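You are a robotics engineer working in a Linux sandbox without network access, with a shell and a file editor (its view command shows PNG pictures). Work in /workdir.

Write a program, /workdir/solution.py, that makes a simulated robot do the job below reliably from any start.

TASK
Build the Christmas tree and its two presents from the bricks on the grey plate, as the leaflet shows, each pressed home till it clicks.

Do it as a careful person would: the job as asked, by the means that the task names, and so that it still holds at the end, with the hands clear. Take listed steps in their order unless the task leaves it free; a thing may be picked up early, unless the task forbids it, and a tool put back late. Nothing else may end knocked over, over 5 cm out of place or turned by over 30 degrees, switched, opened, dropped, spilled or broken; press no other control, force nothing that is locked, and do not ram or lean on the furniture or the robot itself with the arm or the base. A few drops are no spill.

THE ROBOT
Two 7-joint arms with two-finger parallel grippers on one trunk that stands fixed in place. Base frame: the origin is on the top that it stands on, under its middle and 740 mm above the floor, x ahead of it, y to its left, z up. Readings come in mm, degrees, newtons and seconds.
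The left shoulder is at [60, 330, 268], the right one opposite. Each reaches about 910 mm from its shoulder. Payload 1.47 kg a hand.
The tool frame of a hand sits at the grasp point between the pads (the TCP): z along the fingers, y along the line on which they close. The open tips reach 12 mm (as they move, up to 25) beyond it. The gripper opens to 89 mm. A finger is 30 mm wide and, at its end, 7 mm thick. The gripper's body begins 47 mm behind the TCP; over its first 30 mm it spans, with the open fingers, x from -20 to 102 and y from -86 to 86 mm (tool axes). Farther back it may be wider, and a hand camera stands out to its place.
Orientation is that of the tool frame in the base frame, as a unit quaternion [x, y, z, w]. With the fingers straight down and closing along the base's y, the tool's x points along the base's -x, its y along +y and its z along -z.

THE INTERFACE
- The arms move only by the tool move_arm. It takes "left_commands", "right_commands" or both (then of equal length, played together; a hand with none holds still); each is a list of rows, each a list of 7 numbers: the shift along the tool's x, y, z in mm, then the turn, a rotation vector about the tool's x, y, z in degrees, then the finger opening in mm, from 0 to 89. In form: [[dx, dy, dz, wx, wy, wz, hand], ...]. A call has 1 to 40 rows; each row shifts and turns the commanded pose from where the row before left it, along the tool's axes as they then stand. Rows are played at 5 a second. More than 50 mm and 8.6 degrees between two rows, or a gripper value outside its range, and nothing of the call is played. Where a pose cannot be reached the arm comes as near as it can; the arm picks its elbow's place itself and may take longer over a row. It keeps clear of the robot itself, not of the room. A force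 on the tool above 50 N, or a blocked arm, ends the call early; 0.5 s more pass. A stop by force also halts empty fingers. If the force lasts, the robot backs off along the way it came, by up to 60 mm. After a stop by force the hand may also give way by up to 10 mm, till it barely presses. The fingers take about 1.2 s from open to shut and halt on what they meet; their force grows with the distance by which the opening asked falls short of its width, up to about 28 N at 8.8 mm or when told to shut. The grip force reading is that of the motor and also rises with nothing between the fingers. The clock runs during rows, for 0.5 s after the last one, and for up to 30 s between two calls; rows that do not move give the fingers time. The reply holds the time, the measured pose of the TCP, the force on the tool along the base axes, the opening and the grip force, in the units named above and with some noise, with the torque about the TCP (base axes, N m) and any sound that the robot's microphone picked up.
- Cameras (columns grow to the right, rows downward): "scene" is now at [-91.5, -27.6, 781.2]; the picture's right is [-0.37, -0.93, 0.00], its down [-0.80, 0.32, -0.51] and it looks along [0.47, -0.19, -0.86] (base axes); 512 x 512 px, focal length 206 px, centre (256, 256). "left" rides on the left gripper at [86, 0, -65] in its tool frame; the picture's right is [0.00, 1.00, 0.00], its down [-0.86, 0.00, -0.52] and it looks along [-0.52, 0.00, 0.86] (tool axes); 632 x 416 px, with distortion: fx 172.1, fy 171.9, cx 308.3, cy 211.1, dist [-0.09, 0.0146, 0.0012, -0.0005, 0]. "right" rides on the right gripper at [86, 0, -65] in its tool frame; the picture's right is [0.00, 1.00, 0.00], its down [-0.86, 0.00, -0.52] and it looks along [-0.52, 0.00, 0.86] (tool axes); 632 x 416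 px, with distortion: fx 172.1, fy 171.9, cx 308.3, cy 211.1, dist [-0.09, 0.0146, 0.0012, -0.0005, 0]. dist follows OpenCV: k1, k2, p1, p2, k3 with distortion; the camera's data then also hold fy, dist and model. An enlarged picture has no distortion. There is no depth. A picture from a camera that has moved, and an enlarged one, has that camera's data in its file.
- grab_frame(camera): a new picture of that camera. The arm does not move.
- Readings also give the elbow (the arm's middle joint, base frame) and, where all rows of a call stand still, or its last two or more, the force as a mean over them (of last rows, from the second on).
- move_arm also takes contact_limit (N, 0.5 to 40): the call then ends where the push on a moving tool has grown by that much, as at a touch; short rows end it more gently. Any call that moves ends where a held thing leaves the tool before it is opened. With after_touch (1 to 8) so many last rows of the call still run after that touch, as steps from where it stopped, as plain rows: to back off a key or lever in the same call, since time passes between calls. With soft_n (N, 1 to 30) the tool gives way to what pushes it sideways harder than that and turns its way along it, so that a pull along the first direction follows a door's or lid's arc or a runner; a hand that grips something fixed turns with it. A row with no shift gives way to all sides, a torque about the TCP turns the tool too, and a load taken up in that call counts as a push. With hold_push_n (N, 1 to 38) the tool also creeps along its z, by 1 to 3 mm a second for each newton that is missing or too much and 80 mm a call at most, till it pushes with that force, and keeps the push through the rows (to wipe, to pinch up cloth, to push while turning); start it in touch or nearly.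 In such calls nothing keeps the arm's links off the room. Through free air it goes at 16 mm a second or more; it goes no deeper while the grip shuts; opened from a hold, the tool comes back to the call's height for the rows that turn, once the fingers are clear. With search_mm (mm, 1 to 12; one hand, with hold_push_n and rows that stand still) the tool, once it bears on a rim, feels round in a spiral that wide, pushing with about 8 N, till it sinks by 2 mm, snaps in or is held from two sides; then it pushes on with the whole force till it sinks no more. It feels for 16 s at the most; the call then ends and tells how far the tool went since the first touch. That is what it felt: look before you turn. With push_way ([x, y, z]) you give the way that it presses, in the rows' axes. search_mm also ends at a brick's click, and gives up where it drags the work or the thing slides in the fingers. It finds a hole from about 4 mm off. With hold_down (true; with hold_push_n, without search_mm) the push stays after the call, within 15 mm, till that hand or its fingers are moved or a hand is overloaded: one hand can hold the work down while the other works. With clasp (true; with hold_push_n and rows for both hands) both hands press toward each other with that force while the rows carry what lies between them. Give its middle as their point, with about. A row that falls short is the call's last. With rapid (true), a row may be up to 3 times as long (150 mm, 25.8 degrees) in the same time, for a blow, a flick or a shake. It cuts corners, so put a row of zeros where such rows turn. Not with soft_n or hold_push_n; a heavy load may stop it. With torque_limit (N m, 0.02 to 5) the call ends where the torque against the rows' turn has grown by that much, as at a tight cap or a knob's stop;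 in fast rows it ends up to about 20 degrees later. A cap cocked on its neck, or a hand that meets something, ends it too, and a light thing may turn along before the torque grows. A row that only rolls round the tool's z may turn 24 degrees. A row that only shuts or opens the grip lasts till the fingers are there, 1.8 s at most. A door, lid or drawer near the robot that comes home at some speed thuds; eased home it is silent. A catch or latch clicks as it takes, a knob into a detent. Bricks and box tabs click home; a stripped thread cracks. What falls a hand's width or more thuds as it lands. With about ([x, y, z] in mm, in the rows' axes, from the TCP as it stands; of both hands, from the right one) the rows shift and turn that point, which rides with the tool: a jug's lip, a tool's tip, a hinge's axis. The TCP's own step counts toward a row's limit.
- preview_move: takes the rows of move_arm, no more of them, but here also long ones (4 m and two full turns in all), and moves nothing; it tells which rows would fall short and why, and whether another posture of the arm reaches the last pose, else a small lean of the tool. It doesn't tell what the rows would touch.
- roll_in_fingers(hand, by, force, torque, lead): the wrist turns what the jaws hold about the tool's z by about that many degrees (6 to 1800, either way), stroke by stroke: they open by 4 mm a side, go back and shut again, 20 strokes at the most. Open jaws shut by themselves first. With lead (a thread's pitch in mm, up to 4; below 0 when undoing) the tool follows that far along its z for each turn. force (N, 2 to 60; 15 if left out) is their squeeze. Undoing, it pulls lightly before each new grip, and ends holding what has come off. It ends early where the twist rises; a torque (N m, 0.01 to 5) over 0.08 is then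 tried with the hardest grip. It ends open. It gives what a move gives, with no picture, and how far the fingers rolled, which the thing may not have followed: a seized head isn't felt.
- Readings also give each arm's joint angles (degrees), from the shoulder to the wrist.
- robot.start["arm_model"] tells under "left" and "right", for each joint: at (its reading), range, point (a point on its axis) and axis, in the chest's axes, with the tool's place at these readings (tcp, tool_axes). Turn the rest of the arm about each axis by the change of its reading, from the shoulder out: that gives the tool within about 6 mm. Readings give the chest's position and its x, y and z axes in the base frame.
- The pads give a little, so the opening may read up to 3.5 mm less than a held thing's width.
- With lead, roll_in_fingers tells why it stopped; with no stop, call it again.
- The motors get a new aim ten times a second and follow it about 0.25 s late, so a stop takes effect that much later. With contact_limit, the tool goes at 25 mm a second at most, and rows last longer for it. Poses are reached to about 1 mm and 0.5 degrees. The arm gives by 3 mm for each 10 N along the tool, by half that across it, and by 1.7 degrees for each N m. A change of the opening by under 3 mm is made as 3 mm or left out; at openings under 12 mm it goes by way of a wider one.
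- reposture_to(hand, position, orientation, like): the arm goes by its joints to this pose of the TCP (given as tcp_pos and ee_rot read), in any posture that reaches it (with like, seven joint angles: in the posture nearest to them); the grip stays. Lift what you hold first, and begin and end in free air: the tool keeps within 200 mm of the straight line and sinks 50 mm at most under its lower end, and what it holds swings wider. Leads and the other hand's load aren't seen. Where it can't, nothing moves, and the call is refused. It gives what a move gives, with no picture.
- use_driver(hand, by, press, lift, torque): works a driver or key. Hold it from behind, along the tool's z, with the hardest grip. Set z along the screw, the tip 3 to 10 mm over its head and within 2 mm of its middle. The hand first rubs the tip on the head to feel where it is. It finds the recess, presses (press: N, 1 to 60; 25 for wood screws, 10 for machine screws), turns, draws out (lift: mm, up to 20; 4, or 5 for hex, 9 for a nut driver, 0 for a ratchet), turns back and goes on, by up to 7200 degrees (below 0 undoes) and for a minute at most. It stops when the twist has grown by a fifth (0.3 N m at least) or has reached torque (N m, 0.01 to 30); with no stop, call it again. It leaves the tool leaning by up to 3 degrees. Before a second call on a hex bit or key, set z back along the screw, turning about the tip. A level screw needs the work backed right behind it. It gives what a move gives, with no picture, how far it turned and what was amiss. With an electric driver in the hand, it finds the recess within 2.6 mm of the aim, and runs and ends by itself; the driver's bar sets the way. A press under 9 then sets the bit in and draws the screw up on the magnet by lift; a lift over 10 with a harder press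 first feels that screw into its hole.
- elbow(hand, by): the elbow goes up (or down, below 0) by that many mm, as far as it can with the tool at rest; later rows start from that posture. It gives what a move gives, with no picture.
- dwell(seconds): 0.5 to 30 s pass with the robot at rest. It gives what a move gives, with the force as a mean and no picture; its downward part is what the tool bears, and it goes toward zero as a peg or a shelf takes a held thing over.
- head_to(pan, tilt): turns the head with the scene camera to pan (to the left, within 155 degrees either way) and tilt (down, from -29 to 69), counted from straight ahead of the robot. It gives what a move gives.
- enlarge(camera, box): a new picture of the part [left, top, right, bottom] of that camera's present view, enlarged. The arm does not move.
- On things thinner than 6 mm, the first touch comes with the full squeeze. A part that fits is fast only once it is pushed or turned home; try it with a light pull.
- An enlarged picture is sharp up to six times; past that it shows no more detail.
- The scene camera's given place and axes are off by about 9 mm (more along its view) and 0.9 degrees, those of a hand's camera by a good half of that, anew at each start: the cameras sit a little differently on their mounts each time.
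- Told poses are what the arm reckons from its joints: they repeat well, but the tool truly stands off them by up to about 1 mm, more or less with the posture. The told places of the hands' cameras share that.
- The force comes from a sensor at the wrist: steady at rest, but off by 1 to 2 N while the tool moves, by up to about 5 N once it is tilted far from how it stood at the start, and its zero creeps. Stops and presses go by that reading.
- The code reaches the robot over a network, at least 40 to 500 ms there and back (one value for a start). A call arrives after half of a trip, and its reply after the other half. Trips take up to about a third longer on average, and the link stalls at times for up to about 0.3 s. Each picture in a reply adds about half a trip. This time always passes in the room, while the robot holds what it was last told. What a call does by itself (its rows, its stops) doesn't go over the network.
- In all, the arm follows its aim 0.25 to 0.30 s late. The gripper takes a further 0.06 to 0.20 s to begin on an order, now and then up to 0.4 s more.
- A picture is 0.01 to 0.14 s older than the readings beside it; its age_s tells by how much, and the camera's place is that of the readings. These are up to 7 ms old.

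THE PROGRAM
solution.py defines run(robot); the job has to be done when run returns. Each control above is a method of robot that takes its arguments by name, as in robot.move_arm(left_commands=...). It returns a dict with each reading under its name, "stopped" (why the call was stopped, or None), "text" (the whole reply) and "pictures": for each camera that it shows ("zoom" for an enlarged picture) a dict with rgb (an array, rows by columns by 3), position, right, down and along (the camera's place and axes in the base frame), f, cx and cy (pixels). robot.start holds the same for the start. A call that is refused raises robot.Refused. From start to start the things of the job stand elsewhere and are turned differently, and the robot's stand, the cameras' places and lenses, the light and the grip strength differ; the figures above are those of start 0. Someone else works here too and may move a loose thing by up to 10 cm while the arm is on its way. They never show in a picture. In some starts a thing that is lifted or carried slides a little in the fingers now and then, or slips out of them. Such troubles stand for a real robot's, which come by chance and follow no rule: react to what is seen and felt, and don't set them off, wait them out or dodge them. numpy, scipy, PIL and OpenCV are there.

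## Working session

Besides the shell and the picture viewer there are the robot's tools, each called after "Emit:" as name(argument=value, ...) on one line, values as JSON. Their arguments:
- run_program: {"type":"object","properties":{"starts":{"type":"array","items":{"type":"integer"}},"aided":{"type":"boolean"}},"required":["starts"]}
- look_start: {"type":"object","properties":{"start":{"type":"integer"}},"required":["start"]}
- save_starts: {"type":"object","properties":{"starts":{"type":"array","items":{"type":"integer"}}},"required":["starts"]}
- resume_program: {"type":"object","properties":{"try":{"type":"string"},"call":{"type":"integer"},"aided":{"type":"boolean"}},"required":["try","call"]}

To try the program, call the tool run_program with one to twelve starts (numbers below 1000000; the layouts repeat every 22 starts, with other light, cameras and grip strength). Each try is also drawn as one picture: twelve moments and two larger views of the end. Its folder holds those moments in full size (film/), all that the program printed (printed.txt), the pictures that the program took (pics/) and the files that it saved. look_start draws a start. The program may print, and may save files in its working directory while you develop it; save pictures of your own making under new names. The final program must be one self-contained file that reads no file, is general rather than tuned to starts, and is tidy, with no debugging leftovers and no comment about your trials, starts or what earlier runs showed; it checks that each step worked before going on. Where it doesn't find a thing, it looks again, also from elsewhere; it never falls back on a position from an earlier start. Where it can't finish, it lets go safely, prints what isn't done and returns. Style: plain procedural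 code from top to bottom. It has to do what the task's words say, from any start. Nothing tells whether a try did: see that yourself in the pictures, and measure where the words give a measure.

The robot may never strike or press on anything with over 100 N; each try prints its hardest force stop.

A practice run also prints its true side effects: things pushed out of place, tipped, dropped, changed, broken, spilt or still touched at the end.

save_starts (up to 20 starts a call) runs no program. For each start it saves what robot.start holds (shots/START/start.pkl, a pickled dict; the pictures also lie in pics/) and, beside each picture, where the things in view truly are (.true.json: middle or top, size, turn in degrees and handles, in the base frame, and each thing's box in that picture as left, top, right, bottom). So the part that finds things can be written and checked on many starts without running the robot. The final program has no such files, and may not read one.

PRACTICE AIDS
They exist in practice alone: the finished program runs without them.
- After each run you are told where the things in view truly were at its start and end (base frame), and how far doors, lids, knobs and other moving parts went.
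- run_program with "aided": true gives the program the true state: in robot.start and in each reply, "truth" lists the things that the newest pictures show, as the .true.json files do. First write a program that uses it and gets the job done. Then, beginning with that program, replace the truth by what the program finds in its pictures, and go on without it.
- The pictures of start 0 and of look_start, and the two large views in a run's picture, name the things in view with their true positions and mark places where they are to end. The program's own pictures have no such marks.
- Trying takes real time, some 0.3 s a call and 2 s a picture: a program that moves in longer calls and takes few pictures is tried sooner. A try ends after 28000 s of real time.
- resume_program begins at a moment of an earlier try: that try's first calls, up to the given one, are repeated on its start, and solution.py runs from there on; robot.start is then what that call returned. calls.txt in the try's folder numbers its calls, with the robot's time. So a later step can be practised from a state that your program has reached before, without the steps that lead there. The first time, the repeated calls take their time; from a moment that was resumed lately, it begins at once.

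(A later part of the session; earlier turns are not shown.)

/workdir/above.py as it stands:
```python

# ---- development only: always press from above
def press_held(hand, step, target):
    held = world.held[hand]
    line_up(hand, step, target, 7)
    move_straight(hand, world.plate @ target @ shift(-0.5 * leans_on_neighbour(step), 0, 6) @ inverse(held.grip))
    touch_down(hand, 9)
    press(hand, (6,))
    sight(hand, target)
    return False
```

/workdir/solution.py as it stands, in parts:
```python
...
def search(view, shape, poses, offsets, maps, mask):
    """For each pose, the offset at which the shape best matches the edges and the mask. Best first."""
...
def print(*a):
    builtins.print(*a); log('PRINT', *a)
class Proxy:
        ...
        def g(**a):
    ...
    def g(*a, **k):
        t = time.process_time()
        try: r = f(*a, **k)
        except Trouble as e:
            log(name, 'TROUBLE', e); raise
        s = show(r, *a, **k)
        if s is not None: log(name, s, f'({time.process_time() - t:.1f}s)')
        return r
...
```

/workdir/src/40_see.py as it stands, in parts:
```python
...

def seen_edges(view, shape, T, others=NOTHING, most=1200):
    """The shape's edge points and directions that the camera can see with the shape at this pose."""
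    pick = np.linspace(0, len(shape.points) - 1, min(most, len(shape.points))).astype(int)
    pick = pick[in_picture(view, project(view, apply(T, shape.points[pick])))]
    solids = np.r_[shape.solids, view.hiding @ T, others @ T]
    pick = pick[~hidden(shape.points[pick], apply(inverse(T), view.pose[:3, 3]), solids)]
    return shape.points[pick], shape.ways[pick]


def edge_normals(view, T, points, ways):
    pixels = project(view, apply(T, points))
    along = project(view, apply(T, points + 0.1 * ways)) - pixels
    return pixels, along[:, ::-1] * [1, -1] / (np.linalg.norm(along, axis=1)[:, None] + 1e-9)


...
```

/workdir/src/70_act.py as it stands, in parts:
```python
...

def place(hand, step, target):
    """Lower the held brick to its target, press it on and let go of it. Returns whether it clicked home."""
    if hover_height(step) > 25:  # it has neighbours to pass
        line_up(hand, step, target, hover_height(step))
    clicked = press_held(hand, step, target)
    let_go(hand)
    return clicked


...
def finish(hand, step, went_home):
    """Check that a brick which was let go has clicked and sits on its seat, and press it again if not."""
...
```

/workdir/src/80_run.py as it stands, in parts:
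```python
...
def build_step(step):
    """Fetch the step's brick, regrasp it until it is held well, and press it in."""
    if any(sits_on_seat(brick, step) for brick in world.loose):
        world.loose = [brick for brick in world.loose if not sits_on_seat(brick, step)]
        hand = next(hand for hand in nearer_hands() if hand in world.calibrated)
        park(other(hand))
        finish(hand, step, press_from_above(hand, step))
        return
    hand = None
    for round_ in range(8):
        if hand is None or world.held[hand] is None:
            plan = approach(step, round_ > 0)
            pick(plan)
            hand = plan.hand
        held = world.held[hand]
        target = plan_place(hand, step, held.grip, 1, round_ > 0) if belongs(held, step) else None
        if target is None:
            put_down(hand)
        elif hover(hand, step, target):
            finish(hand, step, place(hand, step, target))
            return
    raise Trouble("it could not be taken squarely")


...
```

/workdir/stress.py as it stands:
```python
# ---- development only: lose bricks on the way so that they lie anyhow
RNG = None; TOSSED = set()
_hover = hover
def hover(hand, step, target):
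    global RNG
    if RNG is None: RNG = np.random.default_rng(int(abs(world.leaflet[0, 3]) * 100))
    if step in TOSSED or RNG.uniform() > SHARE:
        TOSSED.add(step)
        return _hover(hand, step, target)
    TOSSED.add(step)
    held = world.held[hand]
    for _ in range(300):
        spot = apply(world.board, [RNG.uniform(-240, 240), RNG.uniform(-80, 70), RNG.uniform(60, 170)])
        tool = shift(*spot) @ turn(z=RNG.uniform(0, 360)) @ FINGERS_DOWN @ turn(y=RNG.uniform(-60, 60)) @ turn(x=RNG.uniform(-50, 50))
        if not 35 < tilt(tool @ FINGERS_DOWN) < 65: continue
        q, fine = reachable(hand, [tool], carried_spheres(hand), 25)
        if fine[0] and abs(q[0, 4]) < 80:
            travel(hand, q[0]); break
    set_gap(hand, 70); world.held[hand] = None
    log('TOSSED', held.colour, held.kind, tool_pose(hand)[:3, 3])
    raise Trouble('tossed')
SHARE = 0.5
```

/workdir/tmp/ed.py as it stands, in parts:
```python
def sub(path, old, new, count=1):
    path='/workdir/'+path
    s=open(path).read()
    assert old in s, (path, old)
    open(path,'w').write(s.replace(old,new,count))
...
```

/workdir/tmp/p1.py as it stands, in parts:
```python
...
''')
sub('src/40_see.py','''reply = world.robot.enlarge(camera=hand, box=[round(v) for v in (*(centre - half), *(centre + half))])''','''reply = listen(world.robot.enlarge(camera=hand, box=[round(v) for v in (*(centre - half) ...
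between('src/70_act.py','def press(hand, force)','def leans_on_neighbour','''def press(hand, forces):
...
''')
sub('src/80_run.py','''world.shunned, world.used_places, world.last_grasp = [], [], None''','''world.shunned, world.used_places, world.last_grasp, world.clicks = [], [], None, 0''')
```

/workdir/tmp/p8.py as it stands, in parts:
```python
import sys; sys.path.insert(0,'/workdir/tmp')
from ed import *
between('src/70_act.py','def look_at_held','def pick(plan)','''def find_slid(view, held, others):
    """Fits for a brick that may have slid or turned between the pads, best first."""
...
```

```bash
cd /workdir && cat src/20_arm.py src/55_survey.py; cat build.py
```

```text
# ---------------------------------------------------------------- the arms' kinematics and room

SHOULDERS = {"left": np.array([60.0, 330, 268]), "right": np.array([60.0, -330, 268])}
MIRROR = {"left": -1, "right": 1}
LINKS = np.array([(0, 0, 0), (0, 0, 293), (52.5, 0, 0), (-77.5, 0, 342.5), (0, 0, 0), (-76, 0, 97), (0, 0, 149.8)])
LOWEST = np.array([-120, -90, -100, 26, -170, -88, -168.0])  # the elbow stays short of being straight
HIGHEST = np.array([120, 100, 100, 173, 170, 140, 168.0])

TABLE = solid(box(-2000, 2000, -2000, 2000, -500, 0))
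HEAD_POLE = column(-45, 0, 75, 0, 900)
ARM_BASES = np.concatenate([column(x, y, 78, 0, 335) for x, y, _ in SHOULDERS.values()])
LEAFLET_ROOM = np.concatenate([solid(part, 10) for part in LEAFLET_PARTS])
PARKED = np.array([35, -35, 0, 80, 0, 110, 0.0])
LOOK_BACK, DRAW_BACK = 60, 35  # how far from a brick the hand looks before it takes it, and after it lets go

# Spheres that cover the right arm: the link, the middle in that link's frame, the radius.
ARM_SPHERES = np.array([(1, 0, 80, 0, 56), (1, 0, 85, 60, 54), (1, 0, 70, 120, 58), (1, 0, 10, 165, 58),
                        (2, 15, 0, -58, 60), (3, 0, 0, 0, 62), (3, 0, -70, 0, 60), (3, -35, -75, 55, 56),
                        (3, -70, -45, 110, 58), (3, -77, 0, 160, 52), (4, 0, 0, -130, 48), (4, 0, -35, -80, 48),
                        (4, 0, -60, -40, 48), (4, 0, -55, 0, 52), (5, 0, 5, 0, 52), (5, -60, 0, 10, 56),
                        (5, -76, 0, 65, 46)], float)


def other(hand):
    return HANDS[hand == "left"]


def forward(hand, joints):
    """For each row of joint angles: the tool's pose, and the joints' places and axes and the links' axes."""
    q = np.radians(np.atleast_2d(joints))
    R = np.tile(np.eye(3), (len(q), 1, 1))
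    p = np.tile(SHOULDERS[hand], (len(q), 1))
    places, axes, frames = [], [], []
    for i, link in enumerate(LINKS):
        axis = np.array([0, 1, 0]) if i % 2 else np.array([0, 0, MIRROR[hand]])
        places.append(p)
        axes.append(R @ axis)
        R = R @ Rotation.from_rotvec(q[:, i, None] * axis).as_matrix()
        frames.append(R)
        p = p + R @ link
    T = np.tile(np.eye(4), (len(q), 1, 1))
    T[:, :3, :3], T[:, :3, 3] = R * [-1, -1, 1], p
    return T, np.stack(places, 1), np.stack(axes, 1), np.stack(frames, 1)


def solve_joints(hand, goals, joints, stiff=None):
    """Joint angles near the given ones for each goal pose, and whether they reach it. One joint may be kept stiff."""
    q = np.array(np.atleast_2d(joints), float)
    ease = np.where(np.arange(7) == stiff, 0.3 if stiff else 0.02, 1)
    for _ in range(30):
        T, places, axes, _ = forward(hand, q)
        miss = np.c_[(goals[..., :3, 3] - T[:, :3, 3]) / 300,
                     Rotation.from_matrix(goals[..., :3, :3] @ T[:, :3, :3].transpose(0, 2, 1)).as_rotvec()]
        size = np.linalg.norm(miss, axis=1)
        if size.max() < 1e-4:
            break
        miss /= np.maximum(1, size / 0.4)[:, None]
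        free = ease * np.where((q <= LOWEST) | (q >= HIGHEST), 0.1, 1)
        J = np.concatenate([np.cross(axes, T[:, None, :3, 3] - places) / 300, axes], 2) * free[..., None]
        step = J @ np.linalg.solve(J.transpose(0, 2, 1) @ J + 5e-4 * np.eye(6), miss[..., None])
        q = np.clip(q + np.degrees(free * step[..., 0]), LOWEST, HIGHEST)
    return q, size < 2e-3


def postures(hand, goals, swivel=0):
    """An elbow-up posture for each goal pose, and whether it reaches it. With swivel, the elbow leans inward."""
    goals = np.asarray(goals).reshape(-1, 4, 4)
    wrist = goals[:, :3, 3] - 247 * goals[:, :3, 2] - SHOULDERS[hand]
    q = np.tile([0, 10, 0, 115, 0, 55, 0.0], (len(goals), 1))
    q[:, 0] = MIRROR[hand] * np.degrees(np.arctan2(wrist[:, 1], wrist[:, 0]))
    roll = inverse(forward(hand, q)[0]) @ goals
    q[:, 6] = MIRROR[hand] * np.degrees(np.arctan2(roll[:, 1, 0] - roll[:, 0, 1], roll[:, 0, 0] + roll[:, 1, 1]))
    q += np.multiply(swivel, [1, 0, -1, 0, 0, 0, 0])
    return solve_joints(hand, goals, np.clip(q, LOWEST, HIGHEST), stiff=0 if swivel else 2)


def tip_reach(gap):
    """How far the finger tips stand beyond the tool point at this opening."""
    return np.sqrt(55 ** 2 - (gap / 2 - 9.5) ** 2) - 30


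def hand_spheres(gap):
    """Spheres (x, y, z, radius) that cover the fingers, the gripper's body and its camera."""
    y, z = gap / 2, tip_reach(gap)
    finger = [(x, y + dy, z - dz, 0) for x in (-16, -8, 0, 8, 16) for dy in (0, 7) for dz in (0, 14)]
    finger += [(x, y + 7, z, 0) for x in (-12, -4, 4, 12)]
    finger += [(x, y + 14, z - 10, 0) for x in (-7, 7)] + [(x, y + 4, z - 30, 4) for x in (-12, 12)]
    finger += [(0, y + 12, z - 46, 13), (0, y + 26, z - 60, 11), (0, y * 0.7 + 44, z - 72, 12),
               (0, 32, -70, 27), (0, 22, -105, 34), (0, 12, -148, 44)]
    body = [(0, 0, -70, 27), (94, 0, -80, 20), (65, 0, -105, 10), (-45, 0, -103, 24)]
    return np.r_[finger, np.multiply(finger, [1, -1, 1, 1]), body]


@functools.cache
def opening_spheres(width):
    """The hand's spheres while it lets go of something this wide."""
    return np.r_[hand_spheres(width), hand_spheres(min(width + 10, 89))]


def arm_spheres(hand, joints):
    _, places, _, frames = forward(hand, joints)
    link = ARM_SPHERES[:, 0].astype(int)
    middles = ARM_SPHERES[:, 1:4] * [1, MIRROR[hand], 1]
    return places[:, link] + np.einsum("nsij,sj->nsi", frames[:, link], middles), ARM_SPHERES[:, 4]


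def obstacles(without=None):
    """Everything that a hand has to keep clear of, as solids."""
    solids = [TABLE, HEAD_POLE, ARM_BASES, moved(world.leaflet, LEAFLET_ROOM), moved(world.board, BOARD_SOLID)]
    solids += [moved(world.plate @ T, SHAPES[kind].block) for kind, T in build_parts()]
    solids += [moved(brick.pose, SHAPES[brick.kind].block) for brick in world.loose if brick is not without]
    return np.concatenate(solids)


def hand_room(tools, spheres, solids):
    """The free room around the hand at each of these poses of the tool."""
    tools = np.asarray(tools).reshape(-1, 4, 4)
    middles = spheres[:, :3] @ tools[:, :3, :3].transpose(0, 2, 1) + tools[:, None, :3, 3]
    return (depth_outside(middles, solids) - spheres[:, 3]).min(1)


def arm_room(hand, joints, other_joints):
    """The free room between the arm's links and the leaflet, the table's things and the other arm."""
    middles, radii = arm_spheres(hand, joints)
    solids = [moved(shift(z=40), TABLE), HEAD_POLE, moved(world.leaflet, SHAPES["leaflet"].solids)]
    solids += [moved(world.plate @ T, SHAPES[kind].block) for kind, T in build_parts()]
    room = depth_outside(middles, np.concatenate(solids)) - radii
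    room[:, :2] += 8  # the shoulder only turns on the spot and needs less margin
    theirs, their_radii = arm_spheres(other(hand), other_joints)
    theirs = np.r_[theirs[0], apply(forward(other(hand), other_joints)[0][0], [(0, 0, -110), (30, 0, -40)])]
    between = np.linalg.norm(middles[:, :, None] - theirs, axis=3) - radii[:, None] - np.r_[their_radii, 70, 90]
    return np.minimum(room.min(1), between.min((1, 2)) - 25)


def reachable(hand, stages, spheres, margin, without=None):
    """Postures for the first stage's poses of the tool, and whether the arm can go on straight from each of them
    through the later stages, with this much room round the hand.
    """
    stages, solids = np.reshape(stages, (len(stages), -1, 4, 4)), obstacles(without)
    joints, fine = np.zeros((stages.shape[1], 7)), np.zeros(stages.shape[1], bool)
    unsolved = ~fine
    for tools in stages[::-1]:
        unsolved[unsolved] = hand_room(tools[unsolved], spheres, solids) > margin
    for swivel in (0, 20, 40, -20):
        if unsolved.any():
            way = [postures(hand, stages[0, unsolved], swivel)]
            for tools in stages[1:]:
                way.append(solve_joints(hand, tools[unsolved], way[-1][0]))
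            reached = np.all([there & (np.minimum(q - LOWEST, HIGHEST - q).min(1) > 3) for q, there in way], axis=0)
            clear = np.all([arm_room(hand, q, PARKED) > 10 for q, _ in way], axis=0)
            joints[unsolved], fine[unsolved] = way[0][0], reached & clear
            unsolved[unsolved] = reached & ~clear
    return joints, fine


def descent(tools, height):
    """The stages in which the tool comes down from this height to these poses, and then draws back."""
    return [shift(z=share * height) @ tools for share in (1, 2 / 3, 1 / 3, 0)] + [tools @ shift(z=-DRAW_BACK)]


def carried_spheres(hand):
    """The hand's spheres as it is now, with those of the brick that it holds."""
    spheres = hand_spheres(world.state[hand + "_finger_gap"])
    held = world.held[hand]
    if held:
        a, b = SHAPES[held.kind].half
        points = [(x, y, 0) for x in np.linspace(-a, a, 7) for y in (-b, 0, b)]
        spheres = np.r_[spheres, np.c_[apply(held.grip, points), np.zeros(len(points))]]
    return spheres


def stopovers(hand, start, goal):
    """Postures that a path may pass through: above its two ends, and high over the table."""
    ends = np.repeat([start, goal], 8, axis=0)
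    tools = forward(hand, ends)[0]
    outward = (tools[:, :3, 3] - SHOULDERS[hand]) * [1, 1, 0]
    out, up = np.tile([(0, 30), (0, 70), (0, 120), (0, 200), (50, 50), (100, 120), (-50, 50), (-100, 120)], (2, 1)).T
    tools[:, :3, 3] += out[:, None] * outward / np.linalg.norm(outward, axis=1)[:, None] + up[:, None] * UP
    high = [(base, shoulder, 0, elbow, 0, 180 - shoulder - elbow, (start[6] + goal[6]) / 2)
            for base in range(-35, 80, 18) for shoulder, elbow in ((-25, 95), (-20, 125), (0, 95), (20, 60), (20, 90))]
    return np.r_[solve_joints(hand, tools, ends, stiff=0)[0], high]


def plan_path(hand, goal):
    """Postures to pass through on the way to this one: the shortest chain of legs that leaves enough room."""
    def room_at(joints):
        return np.minimum(hand_room(forward(hand, joints)[0], spheres, solids),
                          arm_room(hand, joints, joint_angles(other(hand))) - 5)

    spheres, solids = carried_spheres(hand), obstacles()
    stops = stopovers(hand, joint_angles(hand), goal)
    stops = np.r_[[joint_angles(hand), goal], stops[room_at(stops) > 8]]
    cost = 30 + np.abs((stops[:, None] - stops) * [1, 1, 1, 1, 0.5, 0.5, 0.3]).sum(2)
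    checked = set()
    while True:
        total, following = dijkstra(cost, indices=1, return_predecessors=True)
        if total[0] > 1e5:
            raise Trouble("there is no clear way for the arm")
        path = [0]
        while path[-1] != 1:
            path.append(following[path[-1]])
        legs = {(min(leg), max(leg)) for leg in zip(path, path[1:])} - checked
        if not legs:
            return stops[path[1:]]
        for a, b in legs:
            room = room_at(np.linspace(stops[a], stops[b], int(np.abs(stops[a] - stops[b]).max() / 2.5) + 5))
            gain = np.linspace(-2, 40, len(room))
            wanted = np.minimum(np.minimum(room[0] + gain, room[-1] + gain[::-1]), 15)
            blocked = room.min() < min(3, room[0] - 2, room[-1] - 2)
            cost[a, b] = cost[b, a] = cost[a, b] + 40 * max(0, (wanted - room).max()) + 1e6 * blocked
        checked |= legs


# ---------------------------------------------------------------- finding the board, the leaflet and the plate

def find_board_and_leaflet():
    """Find both roughly with the head's camera, turning the head until they are in view."""
    for head in (None, (0, 55), (-25, 55), (25, 55)):
        if head:
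            world.state = world.robot.head_to(pan=head[0], tilt=head[1])
        view = make_view(world.robot.grab_frame(camera="scene")["pictures"]["scene"], "scene")
        maps, freedom = evidence(view, 2), (30, 30, 10, 1, 1, 5)
        poses = [shift(500) @ shift(*p) @ turn(z=angle) for p in grid(160, 320, 160) for angle in range(0, 180, 3)]
        found = search(view, SHAPES["board"], poses, grid(80, 80, 13), maps, colour_mask(view, "mat"))
        board, match = best_fit(view, SHAPES["board"], found, freedom, 15)
        if match < 0.65:
            continue
        poses = [levelled(board, 0) @ turn(z=side) @ shift(0, 330) @ shift(*p) @ turn(z=angle)
                 for side in (0, 180) for p in grid(240, 0, 120) for angle in range(-45, 46, 3)]
        found = search(view, SHAPES["leaflet"], poses, grid(100, 100, 10), maps, colour_mask(view, "card"))
        leaflet, match = best_fit(view, SHAPES["leaflet"], found, freedom, 12)
        if match > 0.55:
            world.board, world.leaflet = levelled(board, 0), levelled(leaflet, 0)
            if (inverse(world.board) @ world.leaflet)[1, 3] < 0:  # the board's y shall point to the leaflet
                world.board = world.board @ turn(z=180)
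            return
    raise Trouble("the board and the leaflet were not found")


def find_again(view, name, T, colour):
    """The level pose of the board or the leaflet near where it was, or that pose if it can't be made out."""
    poses = [T @ turn(z=angle) for angle in np.arange(-12, 13, 1.5)]
    maps = evidence(view, 4 * pixels_per_mm(view, T))
    found = search(view, SHAPES[name], poses, grid(110, 110, 5), maps, colour_mask(view, colour))
    seen, match = best_fit(view, SHAPES[name], found, (20, 20, 6, 0.7, 0.7, 3), 8)
    return levelled(seen, 0) if match > 0.5 else T


def search_build(view, T, radius, angles, others=NOTHING, ceiling=np.inf):
    """Search for the plate, with what is built on it, within this radius of a pose and at these turns from it."""
    shape = build_shape(ceiling)
    maps = evidence(view, 1.8 * pixels_per_mm(view, T))
    mask = np.max([colour_mask(view, colour) for colour in {"grey"} | {step[0] for step in world.built}], axis=0)
    found = search(view, shape, [T @ turn(z=angle) for angle in angles], grid(radius, radius, 2.7), maps, mask)
    return best_fit(view, shape, found, (8, 8, 10, 2, 2, 4), 3.5, others)


def front_first(plate):
    """The bare plate looks the same from both sides. Choose the front from which every brick has the board under it."""
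    def support(T):
        return min(30, inside_board(np.array([apply(T, seat(step)[:3, 3]) for step in STEPS])).min())

    return max((plate, plate @ turn(z=180)), key=lambda T: support(T) + 0.01 * T[:3, 1] @ world.board[:3, 1])


def find_plate(hand, view):
    """Look closely at where the plate should be, and then at the palest patches of the board in this view."""
    places = apply(world.board, grid(BOARD[0] - 40, BOARD[1] - 40, 8) + BOARD[2] * UP)
    pixels = project(view, places[:, None] + np.r_[circle(20, 8, 8), circle(42, 8, 16)])
    x, y = np.clip(pixels, 0, view.size - 1).astype(int).transpose(2, 0, 1)
    paleness = np.maximum(2 * view.smooth.min(2) - view.smooth.max(2), 0)[y, x].mean(1)
    place = np.r_[world.plate[:2, 3], BOARD[2]]
    for _ in range(5):
        T, match = search_build(look(hand, around(place + 50 * UP, 130, 110)), shift(*place), 65,
                                range(0, 360 if world.built else 180, 3))
        if match > 0.6:
            return T if world.built else front_first(T)
        paleness[np.linalg.norm(places - place, axis=1) < 40] = -1
        place = places[paleness.argmax()]
    raise Trouble("the plate was not found")


def solve_mount(sights, plate):
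    """The camera's correction and the plate's pose that best explain several sights of the plate.

    A sight is the camera's told pose and the plate's pose as seen from it.
    """
    marks = rectangle(60, 44, 8)

    def misses(v):
        correction, T = untwist(v[:6]), plate @ untwist(v[6:])
        lying = np.arctan((apply(T, marks)[:, 2] - 8 - BOARD[2]) / 3) * 3  # the plate most likely lies on the board
        seen = [apply(inverse(told @ correction) @ T, marks) - apply(pose, marks) for told, pose in sights]
        return np.r_[v[:3] / 12, v[3:6] / 1.2, lying, np.ravel(seen) / 0.5]

    v = least_squares(misses, np.zeros(12)).x
    return untwist(v[:6]), plate @ untwist(v[6:])


def calibrate(hand):
    """Work out how a hand's camera sits on its mount from views of the plate from several sides."""
    top = apply(world.plate, build_shape().corners)[:, 2].max()
    tools = np.array([shift(*world.plate[:2, 3], top) @ turn(z=angle) @ FINGERS_DOWN @ turn(y=pitch) @ shift(z=-back)
                      for back in (120, 200) for pitch in (15, 0, 30, 45) for angle in range(0, 360, 15)])
    joints, fine = reachable(hand, [tools], hand_spheres(89), 25)
    sights, left_to_try = [], list(np.flatnonzero(fine))
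    while left_to_try and len(sights) < 4:
        goal = min(left_to_try, key=lambda i: 10 * (i // 24) + abs(joints[i, 6] - (100, 0, -100, 50)[len(sights)]))
        left_to_try.remove(goal)
        travel(hand, joints[goal])
        view = look(hand, apply(world.plate, build_shape().corners * [1.25, 1.3, 1]))
        T, match = search_build(view, world.plate, 22, (-4, -2, 0, 2, 4))
        if match > 0.6:
            sights.append((view.told, inverse(view.pose) @ T))
            world.correction[hand], world.plate = solve_mount(sights, T)
        elif len(left_to_try) < fine.sum() - 6:
            break
    if len(sights) < 3:
        raise Trouble(f"the {hand} camera did not get enough views of the plate")
    world.calibrated.add(hand)


def overlook(along, across):
    """Take the nearer hand high over this place on the board, with its camera facing the leaflet."""
    over = world.board @ shift(along, across, 300) @ turn(z=-90) @ FINGERS_DOWN
    for hand in sorted(HANDS, key=lambda h: (h not in world.calibrated, np.linalg.norm(SHOULDERS[h] - over[:3, 3]))):
        park(other(hand))
        joints, fine = reachable(hand, [over], hand_spheres(89), 20)
        if fine[0] and not world.held[hand]:
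            set_gap(hand, 89)
            travel(hand, joints[0])
            return hand
    return None


def survey():
    """Find everything afresh from above, from more places as long as something is missing."""
    world.loose, plate_found = [], False
    for along, across in ((0, -50), (-180, -50), (180, -50), (0, -150), (-90, 30), (90, 30), (0, -50)):
        try:
            hand = overlook(along, across)
            if hand is None:
                continue
            view = look(hand, apply(world.board, rectangle(380, 200, 0)))
            world.board = find_again(view, "board", world.board, "mat")
            world.leaflet = find_again(look(hand, apply(world.leaflet, CARD * 1.15)), "leaflet", world.leaflet, "card")
            if not plate_found:
                world.plate, plate_found = find_plate(hand, view), True
            if hand not in world.calibrated:
                calibrate(hand)
                return survey()
        except Trouble as trouble:
            print(f"While looking around: {trouble}.")
            continue
        for end in (-1, 1):
            view = look(hand, apply(world.board @ shift(end * 250), rectangle(300, 260, 10)))
            for colour in BRICK_COLOURS:
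                for blob in blobs(view, colour):
                    if any(np.linalg.norm(blob.place - still.place) < 20 for still in blobs(view, colour)):
                        update_bricks(look(hand, around(blob.place, 70)))
        if not missing_bricks():
            return
    if not plate_found:
        raise Trouble("the plate was not found")


import sys,glob,os
def build(parts,out):
    txt=''.join(open(p).read() for p in parts)
    open(out,'w').write(txt.rstrip()+'\n')
if __name__=='__main__':
    os.chdir('/workdir')
    core=sorted(glob.glob('src/[0-9]*.py'))
    build(core,'core.py')
    build(core+sys.argv[1:],'solution.py')
```

```bash
cd /workdir && python3 build.py && cat > tmp/lint.py <<'E'
import ast,re,collections
src=open('/workdir/solution.py').read()
print(len(src.splitlines()),'lines; longest',max(map(len,src.splitlines())))
tree=ast.parse(src)
loads=collections.Counter(n.id for n in ast.walk(tree) if isinstance(n,ast.Name) and isinstance(n.ctx,ast.Load))
defs=[]
for n in tree.body:
    if isinstance(n,(ast.FunctionDef,ast.ClassDef)): defs.append(n.name)
    elif isinstance(n,ast.Assign): defs+= [m.id for t in n.targets for m in ast.walk(t) if isinstance(m,ast.Name) and isinstance(m.ctx,ast.Store)]
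    elif isinstance(n,(ast.Import,ast.ImportFrom)): defs+=[(a.asname or a.name).split('.')[0] for a in n.names]
print('unused',[d for d in defs if not loads[d]], 'dups',[d for d,c in collections.Counter(defs).items() if c>1])
import builtins
for f in ast.walk(tree):
    if isinstance(f,ast.FunctionDef):
        st={m.id for m in ast.walk(f) if isinstance(m,ast.Name) and isinstance(m.ctx,ast.Store)}|{a.arg for g in ast.walk(f) if isinstance(g,(ast.FunctionDef,ast.Lambda)) for a in g.args.args}
        ld={m.id for m in ast.walk(f) if isinstance(m,ast.Name) and isinstance(m.ctx,ast.Load)}
        u=st-ld-{'_'}
        if u: print('unused local',f.name,u)
        if f in tree.body:
            inner={g.name for g in ast.walk(f) if isinstance(g,ast.FunctionDef)}|{h.name for h in ast.walk(f) if isinstance(h,ast.ExceptHandler)}|({f.args.vararg.arg} if f.args.vararg else set())|({f.args.kwarg.arg} if f.args.kwarg else set())
            un=ld-st-set(defs)-set(dir(builtins))-inner
            if un: print('UNDEFINED',f.name,un)
            sh=(st&set(defs))
            if sh: print('shadow',f.name,sh)
print([l for l in src.splitlines() if re.search(r'open\(|pickle|truth|trial|TODO|debug',l)])
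print('blank runs',len(re.findall(r'\n{4,}',src)), 'trailing ws',len(re.findall(r' +\n',src)))
E
python3 tmp/lint.py; cat stat.sh
```

```text
1649 lines; longest 120
unused ['run'] dups []
shadow around {'place'}
shadow seen_edges {'pick'}
shadow blobs {'place'}
shadow supports {'place'}
shadow identify {'place'}
shadow update_bricks {'place'}
shadow find_plate {'place'}
shadow free_places {'place'}
[]
blank runs 0 trailing ws 0
#!/bin/bash
# per run: troubles, failed presses, put-downs, hovers
for r in "$@"; do echo "$r: presses $(grep -c ' press ([78],' runs/$r/log.txt) unclicked $(grep -c ' press ([78],.*click False' runs/$r/log.txt) above $(grep -c ' press (11,' runs/$r/log.txt) putdowns $(grep -c ' put_down \[' runs/$r/log.txt) hover $(grep -c 'NOT AS' runs/$r/log.txt) calib $(grep -c ' calibrate' runs/$r/log.txt) done $(grep -c 'DONE' runs/$r/log.txt) end $(tail -1 runs/$r/log.txt | awk '{print $1}')"; grep -E "PRINT|stopped: [^N]|heard: [^cN]" runs/$r/log.txt | sed -e 's/  */ /g' | cut -c1-170; done
```

```bash
cd /workdir && python3 - <<'E'
import sys,re; sys.path.insert(0,'/workdir/tmp')
from ed import *
sub('src/70_act.py','def place(hand, step, target)','def build_in(hand, step, target)')
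sub('src/80_run.py','finish(hand, step, place(hand, step, target))','finish(hand, step, build_in(hand, step, target))')
s=open('src/40_see.py').read()
i=s.index('def seen_edges'); j=s.index('def edge_normals')
s=s[:i]+re.sub(r'\bpick\b','seen',s[i:j])+s[j:]
open('src/40_see.py','w').write(s)
E
grep -n "'place'" devlog.py stress.py above.py; python3 build.py && python3 tmp/lint.py && python3 build.py devlog.py; df -h /workdir | tail -1
```

```text
1649 lines; longest 120
unused ['run'] dups []
[]
blank runs 0 trailing ws 0
/dev/vda        252G   15G   67G  18% /
```

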